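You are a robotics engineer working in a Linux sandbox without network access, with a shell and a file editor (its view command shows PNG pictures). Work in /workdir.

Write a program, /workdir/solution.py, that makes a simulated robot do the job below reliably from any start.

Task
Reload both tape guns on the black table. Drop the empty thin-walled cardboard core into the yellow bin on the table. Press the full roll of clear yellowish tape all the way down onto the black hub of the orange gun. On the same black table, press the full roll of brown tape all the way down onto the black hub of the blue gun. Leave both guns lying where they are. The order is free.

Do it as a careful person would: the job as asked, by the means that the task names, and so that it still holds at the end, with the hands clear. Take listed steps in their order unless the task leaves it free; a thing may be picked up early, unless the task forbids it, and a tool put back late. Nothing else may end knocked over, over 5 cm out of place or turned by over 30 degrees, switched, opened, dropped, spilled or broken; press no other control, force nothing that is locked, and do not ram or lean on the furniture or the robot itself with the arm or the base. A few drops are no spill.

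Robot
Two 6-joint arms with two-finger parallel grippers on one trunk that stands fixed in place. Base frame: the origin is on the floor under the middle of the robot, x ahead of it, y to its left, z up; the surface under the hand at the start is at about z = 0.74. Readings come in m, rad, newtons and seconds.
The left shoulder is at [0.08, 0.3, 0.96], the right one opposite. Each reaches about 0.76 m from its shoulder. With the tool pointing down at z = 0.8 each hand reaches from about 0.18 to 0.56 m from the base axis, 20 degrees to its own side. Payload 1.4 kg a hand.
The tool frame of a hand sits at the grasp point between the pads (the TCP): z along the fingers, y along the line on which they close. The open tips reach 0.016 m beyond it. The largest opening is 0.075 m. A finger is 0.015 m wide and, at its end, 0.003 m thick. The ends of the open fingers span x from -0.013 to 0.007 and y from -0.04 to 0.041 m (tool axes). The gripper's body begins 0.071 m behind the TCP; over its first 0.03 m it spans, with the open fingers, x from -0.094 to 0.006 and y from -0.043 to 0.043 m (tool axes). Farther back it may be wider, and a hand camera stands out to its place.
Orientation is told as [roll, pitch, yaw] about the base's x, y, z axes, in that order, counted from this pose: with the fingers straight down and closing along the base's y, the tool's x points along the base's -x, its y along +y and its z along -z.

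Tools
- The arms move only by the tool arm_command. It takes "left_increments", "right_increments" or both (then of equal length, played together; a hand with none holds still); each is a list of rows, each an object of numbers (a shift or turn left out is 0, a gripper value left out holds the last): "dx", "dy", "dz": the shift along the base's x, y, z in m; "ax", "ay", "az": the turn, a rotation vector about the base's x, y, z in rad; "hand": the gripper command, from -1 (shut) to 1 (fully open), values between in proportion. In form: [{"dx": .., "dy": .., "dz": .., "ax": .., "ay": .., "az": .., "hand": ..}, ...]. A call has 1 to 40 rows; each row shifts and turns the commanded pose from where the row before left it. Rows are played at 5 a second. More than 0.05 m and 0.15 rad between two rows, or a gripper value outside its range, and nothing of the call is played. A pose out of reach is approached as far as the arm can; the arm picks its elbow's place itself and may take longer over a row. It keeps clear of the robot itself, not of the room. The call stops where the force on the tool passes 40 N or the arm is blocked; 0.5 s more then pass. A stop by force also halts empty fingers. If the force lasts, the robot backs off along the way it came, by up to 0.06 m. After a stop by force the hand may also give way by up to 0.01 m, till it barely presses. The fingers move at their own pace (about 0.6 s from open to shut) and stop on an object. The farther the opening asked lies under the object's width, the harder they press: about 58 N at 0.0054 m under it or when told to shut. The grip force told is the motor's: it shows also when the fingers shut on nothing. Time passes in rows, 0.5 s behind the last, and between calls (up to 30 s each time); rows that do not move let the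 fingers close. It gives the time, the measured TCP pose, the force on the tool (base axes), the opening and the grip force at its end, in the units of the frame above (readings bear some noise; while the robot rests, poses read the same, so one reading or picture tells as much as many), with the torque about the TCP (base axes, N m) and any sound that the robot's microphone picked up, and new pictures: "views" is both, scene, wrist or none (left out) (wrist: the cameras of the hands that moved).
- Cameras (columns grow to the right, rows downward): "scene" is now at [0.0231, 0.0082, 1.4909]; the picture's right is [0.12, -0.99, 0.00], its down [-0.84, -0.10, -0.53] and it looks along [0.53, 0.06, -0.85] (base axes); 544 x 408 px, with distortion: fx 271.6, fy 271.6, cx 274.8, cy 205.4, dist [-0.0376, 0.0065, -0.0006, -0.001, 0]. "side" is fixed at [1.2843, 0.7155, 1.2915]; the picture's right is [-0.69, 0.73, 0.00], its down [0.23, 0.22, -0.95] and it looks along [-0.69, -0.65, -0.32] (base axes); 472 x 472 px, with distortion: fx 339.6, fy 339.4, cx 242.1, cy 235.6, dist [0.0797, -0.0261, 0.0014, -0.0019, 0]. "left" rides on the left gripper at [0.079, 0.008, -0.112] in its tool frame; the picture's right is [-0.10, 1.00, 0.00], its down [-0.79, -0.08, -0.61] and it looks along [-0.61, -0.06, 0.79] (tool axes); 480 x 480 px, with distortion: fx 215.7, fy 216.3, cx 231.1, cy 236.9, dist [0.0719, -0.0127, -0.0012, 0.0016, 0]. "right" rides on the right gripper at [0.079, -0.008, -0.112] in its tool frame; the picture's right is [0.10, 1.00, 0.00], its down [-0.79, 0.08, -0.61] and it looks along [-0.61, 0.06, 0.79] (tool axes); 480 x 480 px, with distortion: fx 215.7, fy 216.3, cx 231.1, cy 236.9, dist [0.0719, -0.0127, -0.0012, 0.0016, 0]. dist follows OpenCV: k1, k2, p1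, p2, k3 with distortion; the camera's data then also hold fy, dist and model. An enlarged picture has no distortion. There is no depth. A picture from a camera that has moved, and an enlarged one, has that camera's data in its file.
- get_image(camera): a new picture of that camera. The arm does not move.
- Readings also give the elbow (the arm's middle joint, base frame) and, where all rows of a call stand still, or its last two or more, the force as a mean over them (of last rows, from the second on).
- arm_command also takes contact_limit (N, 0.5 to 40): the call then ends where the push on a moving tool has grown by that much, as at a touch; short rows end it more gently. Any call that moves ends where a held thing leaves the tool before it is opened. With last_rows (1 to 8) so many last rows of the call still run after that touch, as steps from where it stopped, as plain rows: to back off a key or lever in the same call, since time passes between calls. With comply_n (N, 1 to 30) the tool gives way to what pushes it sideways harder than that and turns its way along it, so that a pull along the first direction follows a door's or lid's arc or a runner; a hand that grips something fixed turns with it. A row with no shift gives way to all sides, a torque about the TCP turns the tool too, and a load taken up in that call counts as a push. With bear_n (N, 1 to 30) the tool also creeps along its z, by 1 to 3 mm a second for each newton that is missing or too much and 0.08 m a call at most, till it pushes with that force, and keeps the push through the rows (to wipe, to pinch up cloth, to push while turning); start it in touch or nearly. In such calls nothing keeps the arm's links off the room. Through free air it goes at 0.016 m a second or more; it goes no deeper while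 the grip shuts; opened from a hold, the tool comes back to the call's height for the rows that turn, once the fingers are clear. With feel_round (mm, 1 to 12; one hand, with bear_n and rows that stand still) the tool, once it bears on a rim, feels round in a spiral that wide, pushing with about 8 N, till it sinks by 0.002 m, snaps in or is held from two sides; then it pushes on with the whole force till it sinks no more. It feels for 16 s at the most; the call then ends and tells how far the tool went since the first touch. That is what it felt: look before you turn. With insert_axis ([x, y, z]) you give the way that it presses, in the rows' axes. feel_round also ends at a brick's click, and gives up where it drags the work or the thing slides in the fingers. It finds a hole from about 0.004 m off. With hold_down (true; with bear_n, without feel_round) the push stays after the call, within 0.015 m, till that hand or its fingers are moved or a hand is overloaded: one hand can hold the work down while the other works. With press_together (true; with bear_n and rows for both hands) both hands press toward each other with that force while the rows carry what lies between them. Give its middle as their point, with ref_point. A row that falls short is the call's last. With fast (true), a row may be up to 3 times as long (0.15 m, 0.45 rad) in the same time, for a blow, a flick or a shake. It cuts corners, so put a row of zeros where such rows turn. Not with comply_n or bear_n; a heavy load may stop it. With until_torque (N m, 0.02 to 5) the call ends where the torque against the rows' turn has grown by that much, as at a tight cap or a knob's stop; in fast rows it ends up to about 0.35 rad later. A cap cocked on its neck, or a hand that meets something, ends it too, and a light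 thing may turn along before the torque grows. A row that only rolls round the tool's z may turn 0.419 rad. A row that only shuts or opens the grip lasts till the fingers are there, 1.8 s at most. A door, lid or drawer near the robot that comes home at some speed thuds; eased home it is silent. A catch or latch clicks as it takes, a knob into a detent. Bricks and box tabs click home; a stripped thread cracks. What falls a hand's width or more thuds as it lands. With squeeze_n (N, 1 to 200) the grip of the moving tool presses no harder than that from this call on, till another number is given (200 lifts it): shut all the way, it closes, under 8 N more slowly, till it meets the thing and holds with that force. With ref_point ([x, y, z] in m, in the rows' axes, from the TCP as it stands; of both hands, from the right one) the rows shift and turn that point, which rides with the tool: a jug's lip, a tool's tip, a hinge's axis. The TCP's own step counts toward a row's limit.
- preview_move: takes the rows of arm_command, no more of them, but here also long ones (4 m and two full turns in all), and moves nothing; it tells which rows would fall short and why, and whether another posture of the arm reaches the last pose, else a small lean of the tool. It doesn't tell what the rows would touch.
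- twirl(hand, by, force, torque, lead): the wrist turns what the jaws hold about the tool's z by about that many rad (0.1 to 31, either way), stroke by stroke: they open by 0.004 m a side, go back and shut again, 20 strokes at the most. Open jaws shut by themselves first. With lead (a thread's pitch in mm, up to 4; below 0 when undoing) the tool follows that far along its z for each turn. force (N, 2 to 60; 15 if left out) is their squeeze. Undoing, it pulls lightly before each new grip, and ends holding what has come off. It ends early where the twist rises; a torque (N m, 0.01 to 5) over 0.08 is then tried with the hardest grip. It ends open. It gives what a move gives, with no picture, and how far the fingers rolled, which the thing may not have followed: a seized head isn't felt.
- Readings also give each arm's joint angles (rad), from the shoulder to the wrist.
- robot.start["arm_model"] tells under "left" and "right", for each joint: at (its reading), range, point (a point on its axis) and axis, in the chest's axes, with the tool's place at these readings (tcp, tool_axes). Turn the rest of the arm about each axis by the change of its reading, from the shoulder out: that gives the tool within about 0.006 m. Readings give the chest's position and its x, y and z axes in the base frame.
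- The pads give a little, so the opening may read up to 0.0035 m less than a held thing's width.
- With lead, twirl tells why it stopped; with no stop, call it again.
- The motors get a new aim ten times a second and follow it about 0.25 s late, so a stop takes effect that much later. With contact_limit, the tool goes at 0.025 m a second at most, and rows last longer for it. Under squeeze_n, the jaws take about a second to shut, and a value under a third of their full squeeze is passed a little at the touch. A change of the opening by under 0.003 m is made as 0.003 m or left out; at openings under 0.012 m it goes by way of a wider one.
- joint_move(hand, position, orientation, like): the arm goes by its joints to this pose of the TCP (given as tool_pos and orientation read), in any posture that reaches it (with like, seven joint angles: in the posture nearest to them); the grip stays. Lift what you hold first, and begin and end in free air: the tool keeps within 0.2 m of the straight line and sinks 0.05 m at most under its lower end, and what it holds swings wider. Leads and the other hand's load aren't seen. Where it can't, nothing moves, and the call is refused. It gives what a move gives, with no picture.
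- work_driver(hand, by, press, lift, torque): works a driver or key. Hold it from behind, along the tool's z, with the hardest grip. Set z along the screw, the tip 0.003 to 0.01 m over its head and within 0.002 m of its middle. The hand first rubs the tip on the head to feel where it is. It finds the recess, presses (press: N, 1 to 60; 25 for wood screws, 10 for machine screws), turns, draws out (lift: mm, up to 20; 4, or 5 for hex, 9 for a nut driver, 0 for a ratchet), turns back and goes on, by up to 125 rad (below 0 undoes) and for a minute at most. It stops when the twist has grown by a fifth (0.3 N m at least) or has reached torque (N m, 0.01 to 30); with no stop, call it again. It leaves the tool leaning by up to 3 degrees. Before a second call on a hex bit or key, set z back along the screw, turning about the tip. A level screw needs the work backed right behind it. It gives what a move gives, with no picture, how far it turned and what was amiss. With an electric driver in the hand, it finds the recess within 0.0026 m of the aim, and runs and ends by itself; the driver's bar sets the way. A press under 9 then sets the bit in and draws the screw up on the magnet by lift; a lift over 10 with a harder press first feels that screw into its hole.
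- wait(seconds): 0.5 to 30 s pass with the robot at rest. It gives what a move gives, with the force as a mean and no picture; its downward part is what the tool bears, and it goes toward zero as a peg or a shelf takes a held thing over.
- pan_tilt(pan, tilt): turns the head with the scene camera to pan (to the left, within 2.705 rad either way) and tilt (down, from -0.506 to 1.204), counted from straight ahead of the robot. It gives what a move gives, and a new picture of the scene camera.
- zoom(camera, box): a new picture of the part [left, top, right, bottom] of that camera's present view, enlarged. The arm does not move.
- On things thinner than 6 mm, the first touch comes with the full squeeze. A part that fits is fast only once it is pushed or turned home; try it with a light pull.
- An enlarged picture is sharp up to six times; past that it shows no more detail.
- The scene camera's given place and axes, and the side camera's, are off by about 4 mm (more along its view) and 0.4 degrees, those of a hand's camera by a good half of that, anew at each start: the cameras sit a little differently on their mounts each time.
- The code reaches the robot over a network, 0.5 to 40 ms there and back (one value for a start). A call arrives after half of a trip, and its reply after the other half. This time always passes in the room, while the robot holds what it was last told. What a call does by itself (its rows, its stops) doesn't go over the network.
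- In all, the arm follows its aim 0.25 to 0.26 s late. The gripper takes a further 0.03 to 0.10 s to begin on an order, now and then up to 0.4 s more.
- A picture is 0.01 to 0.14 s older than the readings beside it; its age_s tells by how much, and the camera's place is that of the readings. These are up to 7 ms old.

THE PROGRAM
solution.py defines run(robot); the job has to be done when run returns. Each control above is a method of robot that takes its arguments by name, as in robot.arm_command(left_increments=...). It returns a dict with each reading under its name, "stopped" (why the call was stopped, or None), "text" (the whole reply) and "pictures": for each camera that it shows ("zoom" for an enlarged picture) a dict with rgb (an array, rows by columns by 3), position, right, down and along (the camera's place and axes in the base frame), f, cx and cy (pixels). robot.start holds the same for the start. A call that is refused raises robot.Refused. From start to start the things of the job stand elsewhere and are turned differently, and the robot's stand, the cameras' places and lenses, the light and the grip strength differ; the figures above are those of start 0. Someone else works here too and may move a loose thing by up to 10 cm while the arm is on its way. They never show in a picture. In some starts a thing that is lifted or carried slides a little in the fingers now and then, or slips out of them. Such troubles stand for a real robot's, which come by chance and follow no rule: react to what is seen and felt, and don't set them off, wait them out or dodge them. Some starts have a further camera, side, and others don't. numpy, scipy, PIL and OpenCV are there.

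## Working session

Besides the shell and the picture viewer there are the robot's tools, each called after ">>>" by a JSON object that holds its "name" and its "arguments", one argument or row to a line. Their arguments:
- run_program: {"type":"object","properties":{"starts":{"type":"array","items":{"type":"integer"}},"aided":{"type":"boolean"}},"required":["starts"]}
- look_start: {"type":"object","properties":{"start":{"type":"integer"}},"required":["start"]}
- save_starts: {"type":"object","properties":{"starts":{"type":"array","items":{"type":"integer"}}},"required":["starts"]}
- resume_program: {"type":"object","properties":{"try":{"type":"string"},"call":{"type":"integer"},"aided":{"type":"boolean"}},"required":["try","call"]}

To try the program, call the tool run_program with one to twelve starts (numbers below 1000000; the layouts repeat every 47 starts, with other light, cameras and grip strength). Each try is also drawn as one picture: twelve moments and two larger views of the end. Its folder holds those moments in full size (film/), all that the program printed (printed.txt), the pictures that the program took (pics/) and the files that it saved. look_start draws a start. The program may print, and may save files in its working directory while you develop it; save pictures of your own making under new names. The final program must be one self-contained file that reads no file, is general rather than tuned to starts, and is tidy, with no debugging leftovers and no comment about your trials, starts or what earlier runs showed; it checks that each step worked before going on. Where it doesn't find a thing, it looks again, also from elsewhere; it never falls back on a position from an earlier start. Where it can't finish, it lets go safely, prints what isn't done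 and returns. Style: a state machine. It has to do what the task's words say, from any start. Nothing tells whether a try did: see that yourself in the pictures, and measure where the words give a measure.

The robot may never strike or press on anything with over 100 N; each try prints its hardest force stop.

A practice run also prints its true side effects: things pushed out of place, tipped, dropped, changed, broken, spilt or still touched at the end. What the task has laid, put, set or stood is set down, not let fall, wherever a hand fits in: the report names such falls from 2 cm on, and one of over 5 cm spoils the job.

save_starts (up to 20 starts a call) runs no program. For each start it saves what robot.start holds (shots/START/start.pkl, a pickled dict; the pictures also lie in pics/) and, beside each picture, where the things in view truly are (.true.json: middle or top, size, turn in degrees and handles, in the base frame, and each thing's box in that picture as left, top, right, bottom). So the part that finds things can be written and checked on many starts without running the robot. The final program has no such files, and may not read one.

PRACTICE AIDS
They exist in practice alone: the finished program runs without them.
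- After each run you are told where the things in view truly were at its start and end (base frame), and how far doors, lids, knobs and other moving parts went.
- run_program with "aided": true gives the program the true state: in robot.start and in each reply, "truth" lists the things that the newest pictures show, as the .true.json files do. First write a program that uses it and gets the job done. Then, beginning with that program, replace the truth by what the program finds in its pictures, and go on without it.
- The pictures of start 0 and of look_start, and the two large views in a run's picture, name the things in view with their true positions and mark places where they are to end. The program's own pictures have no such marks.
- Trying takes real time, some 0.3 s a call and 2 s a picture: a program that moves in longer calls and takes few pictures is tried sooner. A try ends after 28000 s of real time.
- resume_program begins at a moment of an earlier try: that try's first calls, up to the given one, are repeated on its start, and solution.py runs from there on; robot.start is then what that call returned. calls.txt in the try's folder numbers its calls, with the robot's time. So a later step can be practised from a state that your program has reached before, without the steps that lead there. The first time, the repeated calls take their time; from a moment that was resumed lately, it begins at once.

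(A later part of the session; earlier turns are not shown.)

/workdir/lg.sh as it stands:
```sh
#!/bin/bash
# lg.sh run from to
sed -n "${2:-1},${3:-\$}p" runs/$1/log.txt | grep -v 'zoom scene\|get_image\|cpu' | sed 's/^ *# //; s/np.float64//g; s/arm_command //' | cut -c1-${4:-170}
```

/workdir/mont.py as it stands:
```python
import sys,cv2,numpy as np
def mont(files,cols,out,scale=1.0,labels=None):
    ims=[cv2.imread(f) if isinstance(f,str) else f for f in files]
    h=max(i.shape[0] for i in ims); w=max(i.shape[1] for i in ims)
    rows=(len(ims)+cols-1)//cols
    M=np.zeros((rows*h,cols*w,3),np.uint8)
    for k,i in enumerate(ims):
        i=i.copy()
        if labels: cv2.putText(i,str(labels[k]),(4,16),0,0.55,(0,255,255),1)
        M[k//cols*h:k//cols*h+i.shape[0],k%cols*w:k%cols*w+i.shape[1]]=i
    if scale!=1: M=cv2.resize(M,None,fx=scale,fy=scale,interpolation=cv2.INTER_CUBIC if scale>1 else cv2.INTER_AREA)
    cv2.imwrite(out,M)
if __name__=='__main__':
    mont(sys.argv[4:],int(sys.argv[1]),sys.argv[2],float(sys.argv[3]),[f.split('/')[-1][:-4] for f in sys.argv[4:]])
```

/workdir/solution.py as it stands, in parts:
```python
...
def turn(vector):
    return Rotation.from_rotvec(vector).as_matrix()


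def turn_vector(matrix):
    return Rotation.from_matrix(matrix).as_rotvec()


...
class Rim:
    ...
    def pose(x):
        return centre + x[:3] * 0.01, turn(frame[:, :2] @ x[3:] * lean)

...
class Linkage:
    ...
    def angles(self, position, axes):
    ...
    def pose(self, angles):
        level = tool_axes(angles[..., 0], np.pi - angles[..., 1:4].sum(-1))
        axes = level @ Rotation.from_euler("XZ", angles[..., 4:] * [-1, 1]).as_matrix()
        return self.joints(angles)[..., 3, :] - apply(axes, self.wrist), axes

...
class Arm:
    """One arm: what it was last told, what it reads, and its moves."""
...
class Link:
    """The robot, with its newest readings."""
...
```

```bash
cd /workdir && python3 - <<'E'
from solution import *
import pickle
np.set_printoptions(suppress=True,linewidth=220,precision=1)
class R: pass
r=R(); r.start=pickle.load(open(f'shots/1/start.pkl','rb')); L=Link(r); a=Arm(L,'left')
LOG=pickle.load(open(f'runs/011_start1/log.pkl','rb'))
for i,(name,k,rep) in enumerate(LOG[:137]):
    if name!='arm_command' or 'left_increments' not in k: continue
    L.reply=rep; p,Q=a.told
    for row in k['left_increments']:
        p=p+[row.get(c,0) for c in ('dx','dy','dz')]; Q=turn([row.get(c,0) for c in ('ax','ay','az')])@Q
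    a.told=p,Q
    if i>100: print(i+1,'told',p*1000,'meas',a.pose[0]*1000,'meas-told',(a.pose[0]-p)*1000,turn_vector(a.pose[1]@Q.T)*1000,'elbow cmd %.3f'%a.linkage.angles(p,Q)[2],rep['left_wrist_force'],[x for x in rep if 'reach' in x] and 'SHORT')
E
```

```text
103 told [308.6 390.7 804.3] meas [309.6 392.4 807.5] meas-told [1.  1.7 3.2] [-1.6 -8.2 -0.9] elbow cmd 2.207 [0.0, 0.7, 3.4] []
104 told [308.6 390.7 804.3] meas [310.2 392.7 807.1] meas-told [1.6 2.  2.8] [ 8.1 -8.5 -3.9] elbow cmd 2.207 [-0.1, 0.7, 2.4] []
105 told [308.6 390.7 854.3] meas [296.6 388.8 845.9] meas-told [-12.   -1.9  -8.4] [-1.  41.7 -3.1] elbow cmd 2.106 [-0.5, 1.5, -5.0] []
107 told [559.5 216.  950.5] meas [552.2 219.8 940.6] meas-told [-7.3  3.8 -9.9] [20.9 43.7 -5.9] elbow cmd 0.469 [0.6, 1.1, -2.3] []
110 told [563.1 214.2 938.3] meas [556.1 218.7 930.7] meas-told [-7.   4.5 -7.6] [23.6 46.9 -3.8] elbow cmd 0.551 [-0.3, 0.1, -1.7] []
112 told [562.7 213.3 918.6] meas [552.8 218.8 896.4] meas-told [ -9.9   5.5 -22.2] [27.5 69.2 -4.1] elbow cmd 0.677 [6.4, -0.9, -2.3] []
114 told [564.2 211.6 922.3] meas [554.1 217.8 897.8] meas-told [-10.1   6.2 -24.5] [29.9 72.6 -4.8] elbow cmd 0.688 [6.3, -0.9, -3.4] []
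116 told [565.3 211.  913.6] meas [555.2 217.3 891.1] meas-told [-10.1   6.3 -22.5] [32.2 70.9 -6.7] elbow cmd 0.734 [10.0, -1.5, -1.8] []
118 told [565.3 211.4 901.6] meas [555.  216.6 881. ] meas-told [-10.3   5.2 -20.6] [30.5 68.7 -7.4] elbow cmd 0.784 [6.1, -1.8, -2.3] []
119 told [565.3 211.4 889.6] meas [553.1 217.4 869.3] meas-told [-12.2   6.  -20.3] [32.2 70.9 -6.7] elbow cmd 0.827 [7.3, -1.4, -0.7] []
120 told [565.3 211.4 877.6] meas [552.8 217.  861.1] meas-told [-12.5   5.6 -16.5] [29.1 63.6 -8. ] elbow cmd 0.866 [3.9, -1.0, -1.2] []
121 told [565.3 211.4 865.6] meas [552.9 216.9 854.6] meas-told [-12.4   5.5 -11. ] [28.5 59.5 -8.3] elbow cmd 0.901 [2.0, -0.6, -0.9] []
122 told [565.3 211.4 853.6] meas [553.2 216.9 846.6] meas-told [-12.1   5.5  -7. ] [28.6 58.5 -7.3] elbow cmd 0.933 [-0.6, 0.6, -1.6] []
123 told [565.3 211.4 841.6] meas [553.4 217.4 837.2] meas-told [-11.9   6.   -4.4] [27.1 54.4 -6.9] elbow cmd 0.961 [-0.7, -0.2, -0.4] []
124 told [565.3 211.4 829.6] meas [552.9 217.2 826.2] meas-told [-12.4   5.8  -3.4] [23.7 49.1 -5.3] elbow cmd 0.986 [0.2, 0.3, -0.1] []
126 told [565.3 211.4 848.7] meas [551.1 217.1 828.2] meas-told [-14.2   5.7 -20.5] [24.7 59.2 -4.7] elbow cmd 0.945 [-5.3, 0.1, -5.4] []
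127 told [565.3 211.4 848.7] meas [549.1 221.4 824.2] meas-told [-16.2  10.  -24.5] [45.4 70.2  0.3] elbow cmd 0.945 [-0.8, 0.6, -0.2] SHORT
130 told [565.3 211.4 848.7] meas [548.7 222.9 824.5] meas-told [-16.6  11.5 -24.2] [48.  72.4  0.3] elbow cmd 0.945 [-1.9, 0.3, -1.0] []
131 told [565.3 211.4 898.7] meas [563.7 215.4 896.2] meas-told [-1.6  4.  -2.5] [47.1 72.3 -1. ] elbow cmd 0.795 [-4.3, 0.0, -0.5] []
132 told [107.4 548.2 999.5] meas [561.  216.5 949.4] meas-told [ 453.6 -331.7  -50.1] [  252.9  -118.4 -1361.1] elbow cmd 1.468 [2.3, -0.6, -0.1] SHORT
135 told [107.4 548.2 999.5] meas [563.  214.9 948.5] meas-told [ 455.6 -333.3  -51. ] [  258.1  -124.  -1361.3] elbow cmd 1.468 [3.2, -0.1, -1.0] []
136 told [ 107.4  548.2 1049.5] meas [561.6 215.1 951.2] meas-told [ 454.2 -333.1  -98.3] [  256.6  -125.6 -1362.8] elbow cmd 1.231 [-1.2, 0.0, -0.9] SHORT
```

```bash
cd /workdir && cat > t_told.py <<'E'
from solution import *
import pickle,sys
np.set_printoptions(suppress=True,linewidth=220,precision=0)
class R: pass
for run in sys.argv[1:]:
    s=int(run.split('start')[1])%47
    r=R(); r.start=pickle.load(open(f'shots/{s}/start.pkl','rb')); L=Link(r); arms={n:Arm(L,n) for n in ('left','right')}
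    LOG=pickle.load(open(f'runs/{run}/log.pkl','rb')); rows=[]
    for i,(name,k,rep) in enumerate(LOG):
        if name!='arm_command': continue
        n='left' if 'left_increments' in k else 'right'; a=arms[n]
        g0=a.gap; L.reply=rep; p,Q=a.told
        for row in k[n+'_increments']:
            p=p+[row.get(c,0) for c in ('dx','dy','dz')]; Q=turn([row.get(c,0) for c in ('ax','ay','az')])@Q
        a.told=p,Q
        if rep['stopped']: a.told=a.pose
        rel=g0<0.022 and g0>0.015 and a.gap>0.025
        rows.append((rel,'%s %d %s %s %s F%s %s'%(run,i+1,n[0],(a.pose[0]-p)*1000,turn_vector(a.pose[1]@Q.T)*1000,rep[n+'_wrist_force'],[rep[x] for x in rep if 'reach' in x] or '')))
    for j,(rel,t) in enumerate(rows):
        if rel:
            for r_,t_ in rows[j-1:j+3]: print('*' if r_ else ' ',t_[:170])
E
python3 t_told.py 010_start0 011_start3 011_start8
```

```text
  010_start0 63 r [ -7. -10. -15.] [-41.  29.  -5.] F[-5.8, -2.6, -3.3] 
* 010_start0 64 r [-2. -5. -8.] [-20.  14.   1.] F[0.0, -1.3, -1.2] 
  010_start0 65 r [ -0.  -4. -10.] [-14.  10.   1.] F[-1.6, -1.4, -2.3] 
  010_start0 66 r [ 3. -2. -2.] [ 3. -7.  8.] F[0.3, -2.1, 0.0] 
  010_start0 122 l [-12.   2. -10.] [13. 48.  1.] F[-1.8, -0.9, -0.8] 
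* 010_start0 123 l [-5.  2. -6.] [14. 24.  2.] F[-0.2, 0.4, -1.4] 
  010_start0 124 l [-1.  1. -8.] [ 8. 19.  0.] F[0.4, -0.1, -2.5] 
  010_start0 125 l [ 0.  3. -2.] [-4.  0. -8.] F[1.5, 3.5, 1.3] 
  011_start3 63 r [-10. -11. -19.] [-51.  42.  -6.] F[-5.5, -3.2, -6.0] 
* 011_start3 64 r [ -5.  -6. -14.] [-30.  26.  -1.] F[0.8, 0.0, -2.5] 
  011_start3 65 r [ -0.  -2. -12.] [-17.  14.  -0.] F[-0.8, -1.0, -1.7] 
  011_start3 66 r [ 3. -2. -3.] [ 1. -7. 10.] F[0.6, -3.7, 1.0] 
  011_start3 121 l [-10.   3.  -7.] [16. 37. -4.] F[-2.5, -0.5, -1.0] 
* 011_start3 122 l [-8.  3. -5.] [14. 30. -5.] F[-1.3, -0.4, -1.0] 
  011_start3 123 l [-2.  2. -8.] [ 8. 20. -3.] F[-0.5, -0.4, -2.2] 
  011_start3 124 l [ 1.  2. -1.] [-3. -5. -7.] F[0.5, 3.2, 1.4] 
  011_start8 64 r [ -9. -10. -20.] [-45.  37.   0.] F[-5.8, -1.5, -5.5] 
* 011_start8 65 r [ -3.  -5. -11.] [-25.  18.  -1.] F[-0.8, -0.8, -1.8] 
  011_start8 66 r [ -0.  -3. -10.] [-17.  14.  -0.] F[-1.0, -2.3, -3.1] 
  011_start8 67 r [ 2. -2. -3.] [ 0. -3.  8.] F[2.2, -2.3, 1.0] 
  011_start8 125 l [-11.   2. -13.] [15. 43.  0.] F[-5.0, 0.3, -3.1] 
* 011_start8 126 l [ -9.   3. -12.] [14. 35.  2.] F[-1.3, 0.1, -1.7] 
  011_start8 127 l [ -2.   1. -11.] [ 8. 16.  1.] F[-0.3, -0.7, -1.4] 
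  011_start8 128 l [-0.  2. -1.] [ 2.  4. -9.] F[1.4, 3.4, 1.4] 
```

```bash
cd /workdir && for s in 2 4 6; do grep -m1 errand runs/011_start$s/log.txt | cut -c1-150; n=$(grep -n -m1 SETBACK runs/011_start$s/log.txt | cut -d: -f1); ./lg.sh 011_start$s $((n-6)) $n; ls runs/011_start$s/pics | grep png | sed -n '13,18p' | tr '\n' ' '; echo; done; python3 mont.py 3 v/a.png 0.9 $(for s in 2 4 6; do ls runs/011_start$s/pics/*zoom.png | sed -n '6p'; done)  $(for s in 2 4 6; do ls runs/011_start$s/pics/*right.png | sed -n '5p'; done)
```

```text
      # errand core right pitch 35.0 yaw 77.906 cost 2.575 bin load [ -5.5 -39.2   4. ] [-32.9   0.  -46.9]
===== DROP core
17 r n33 t33.6 pos[0.7517, -0.3536, 0.9692] gap 0.0042 F[-8.6, 1.9, -1.2]
   TRUE core [0.779, -0.384, 0.953] t37 yNone
SETBACK the head camera doesn't find the held core tube
019_right.png 022_scene.png 023_right.png 024_zoom.png 025_scene.png 026_right.png 
      # errand core right pitch 35.0 yaw -32.391 cost 3.494 bin load [ -5.5 -39.2   4. ] [-32.9   0.  -46.9]
===== DROP core
17 r n26 t28.0 pos[0.7744, -0.3835, 0.9688] gap 0.0042 F[-8.8, 1.2, -0.7]
   TRUE core [0.803, -0.423, 0.921] t39 yNone
SETBACK the head camera doesn't find the held core tube
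019_right.png 022_scene.png 023_right.png 024_zoom.png 025_scene.png 026_right.png 
      # errand core right pitch 35.0 yaw 1.804 cost 1.931 bin load [ -5.5 -39.2   4. ] [-32.9   0.  -46.9]
17 r n22 t28.3 pos[0.7152, -0.3518, 0.9776] gap 0.0042 F[-1.4, 0.8, 0.0]
   TRUE core [0.739, -0.384, 0.94] t28 yNone
   TRUE core [0.739, -0.385, 0.94] t28 yNone
SETBACK the head camera doesn't find the held core tube
019_right.png 022_scene.png 023_right.png 024_zoom.png 025_scene.png 026_right.png 
```

View /workdir/v/a.png

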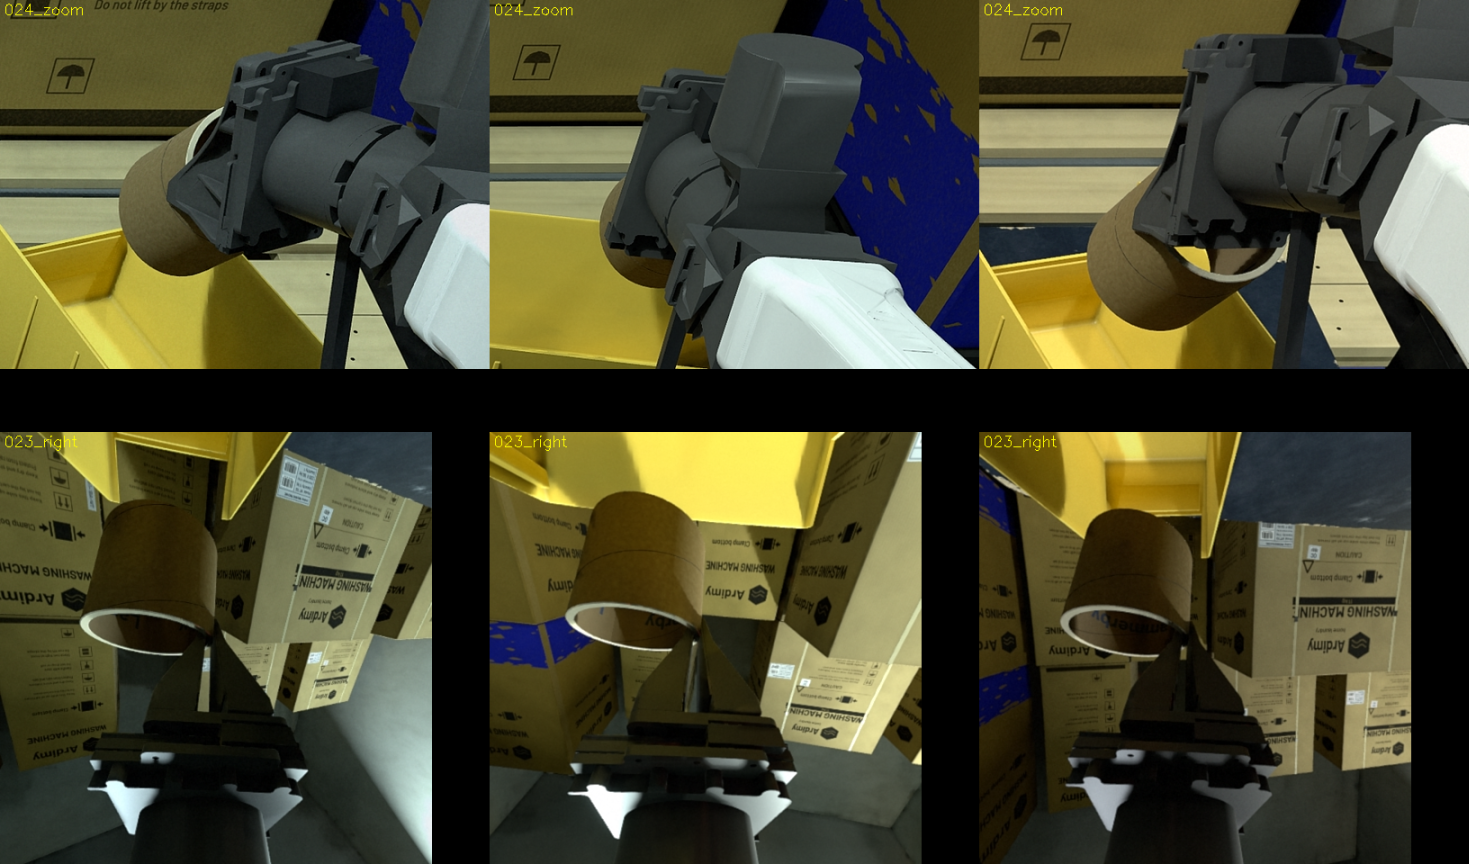

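```bash
cd /workdir && ./lg.sh 011_start4 58 86 150 | grep -v world; grep -h bias runs/011_*/log.txt | sed 's/.*bias//' | tr -d '[]' | awk '{for(i=1;i<=5;i++){a=$i<0?-$i:$i; if(a>m[i]&&a<40)m[i]=a; s[i]+=$i}; n++} END{print n; for(i=1;i<=5;i++) print m[i], s[i]/n}' | tr '\n' ';'; echo; grep -h "0.082 \[" runs/011_*/log.txt | cut -c9-70; grep -h "^ *# load" runs/011_*/log.txt | sed 's/.*depth//' | tr '\n' ' '
```

```text
30 r n4 t38.9 pos[0.3235, -0.3139, 0.8414] gap 0.0293 F[1.0, -0.4, -0.8]
   TRUE core [0.312, -0.35, 0.776] t0 yNone
31 r n6 t40.6 pos[0.3222, -0.3131, 0.8982] gap 0.0293 F[0.6, -2.1, -2.2]
===== SURVEY core
32 r n16 t44.4 pos[0.0911, -0.5573, 0.9758] gap 0.0293 F[0.8, -0.2, -0.2]
33 pan_tilt {'pan': 0.0, 'tilt': 0.95}
===== CHOOSE core
errand core right pitch 35.0 yaw -40.589 cost 3.551 bin load [ -5.5 -39.2   4. ] [-32.9   0.  -46.9]
===== APPROACH core
39 r n16 t52.0 pos[0.3409, -0.3159, 0.891] gap 0.0293 F[0.2, -1.1, 2.6]
bias [-9.8  2.1  6. ] [-0.9 -3.6  0. ]
41 r n4 t53.4 pos[0.3273, -0.3104, 0.8577] gap 0.0293 F[0.4, -1.9, 2.3]
   TRUE core [0.257, -0.375, 0.776] t0 yNone
miss [ 1.6 -1.5  1.2  2.4 -9.1  0.3] [-0.5  0.4 -1.9 -5.  -1.3 -1.6]
SETBACK the hand camera doesn't find the core tube where it was
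===== RECOVER core
53;13.1 -3.28302;12.1 -0.588679;11.1 -0.271698;4.2 -0.141509;4.9 -0.339623;
0.082 [-0.7 -0.8 87.1] [-0.1 -0.1] 0.778 [ 11.4   5.5  21.1  4
0.082 [ 0.  -0.4 83.6] [0.1 0.2] 0.8 [ 10.1  -6.3  22.5 -32.1 
0.082 [ 0.8 -0.2 85.4] [-0.1 -0.4] 0.833 [  5.6   7.4  20.8  5
0.082 [-0.3 -0.3 79.7] [0.2 0. ] 0.867 [  8.5  -3.8   7.3 -19.
0.082 [-2.6 -0.4 82. ] [0.4 0.2] 0.722 [ 12.1   8.5  13.4  33.
0.082 [-1.  -1.2 84.9] [-0.4  0.1] 0.833 [ 10.   -6.1  23.1 -4
0.082 [ 0.5 -0.9 81. ] [-0.1 -0.2] 0.778 [  5.7   7.    8.2  3
0.082 [ 1.8  1.  84.5] [-0.   0.1] 0.889 [  9.2  -4.3   8.5 -3
0.082 [ 1.1  0.5 82.2] [-0.7 -0.4] 0.722 [ 10.6   6.9   9.4  3
0.082 [ 0.2 -0.1 81.2] [-0.2 -0.1] 0.833 [  9.4  -4.3   7.6 -2
0.082 [ 0.3  1.6 85.7] [-0.4 -0.4] 0.822 [  5.6   9.3  21.2  4
0.082 [ 3.1 -0.2 83.6] [-1.4 -0.2] 0.844 [  9.9  -3.3  13.3 -2
 17.571  18.595  18.958  18.487  18.865  18.847  18.808  16.824  17.584  18.501  19.213  18.445  18.657  17.338  17.009  20.489  20.527  15.497  17.306  16.082  17.431  16.087  18.703  15.78  18.424 
```

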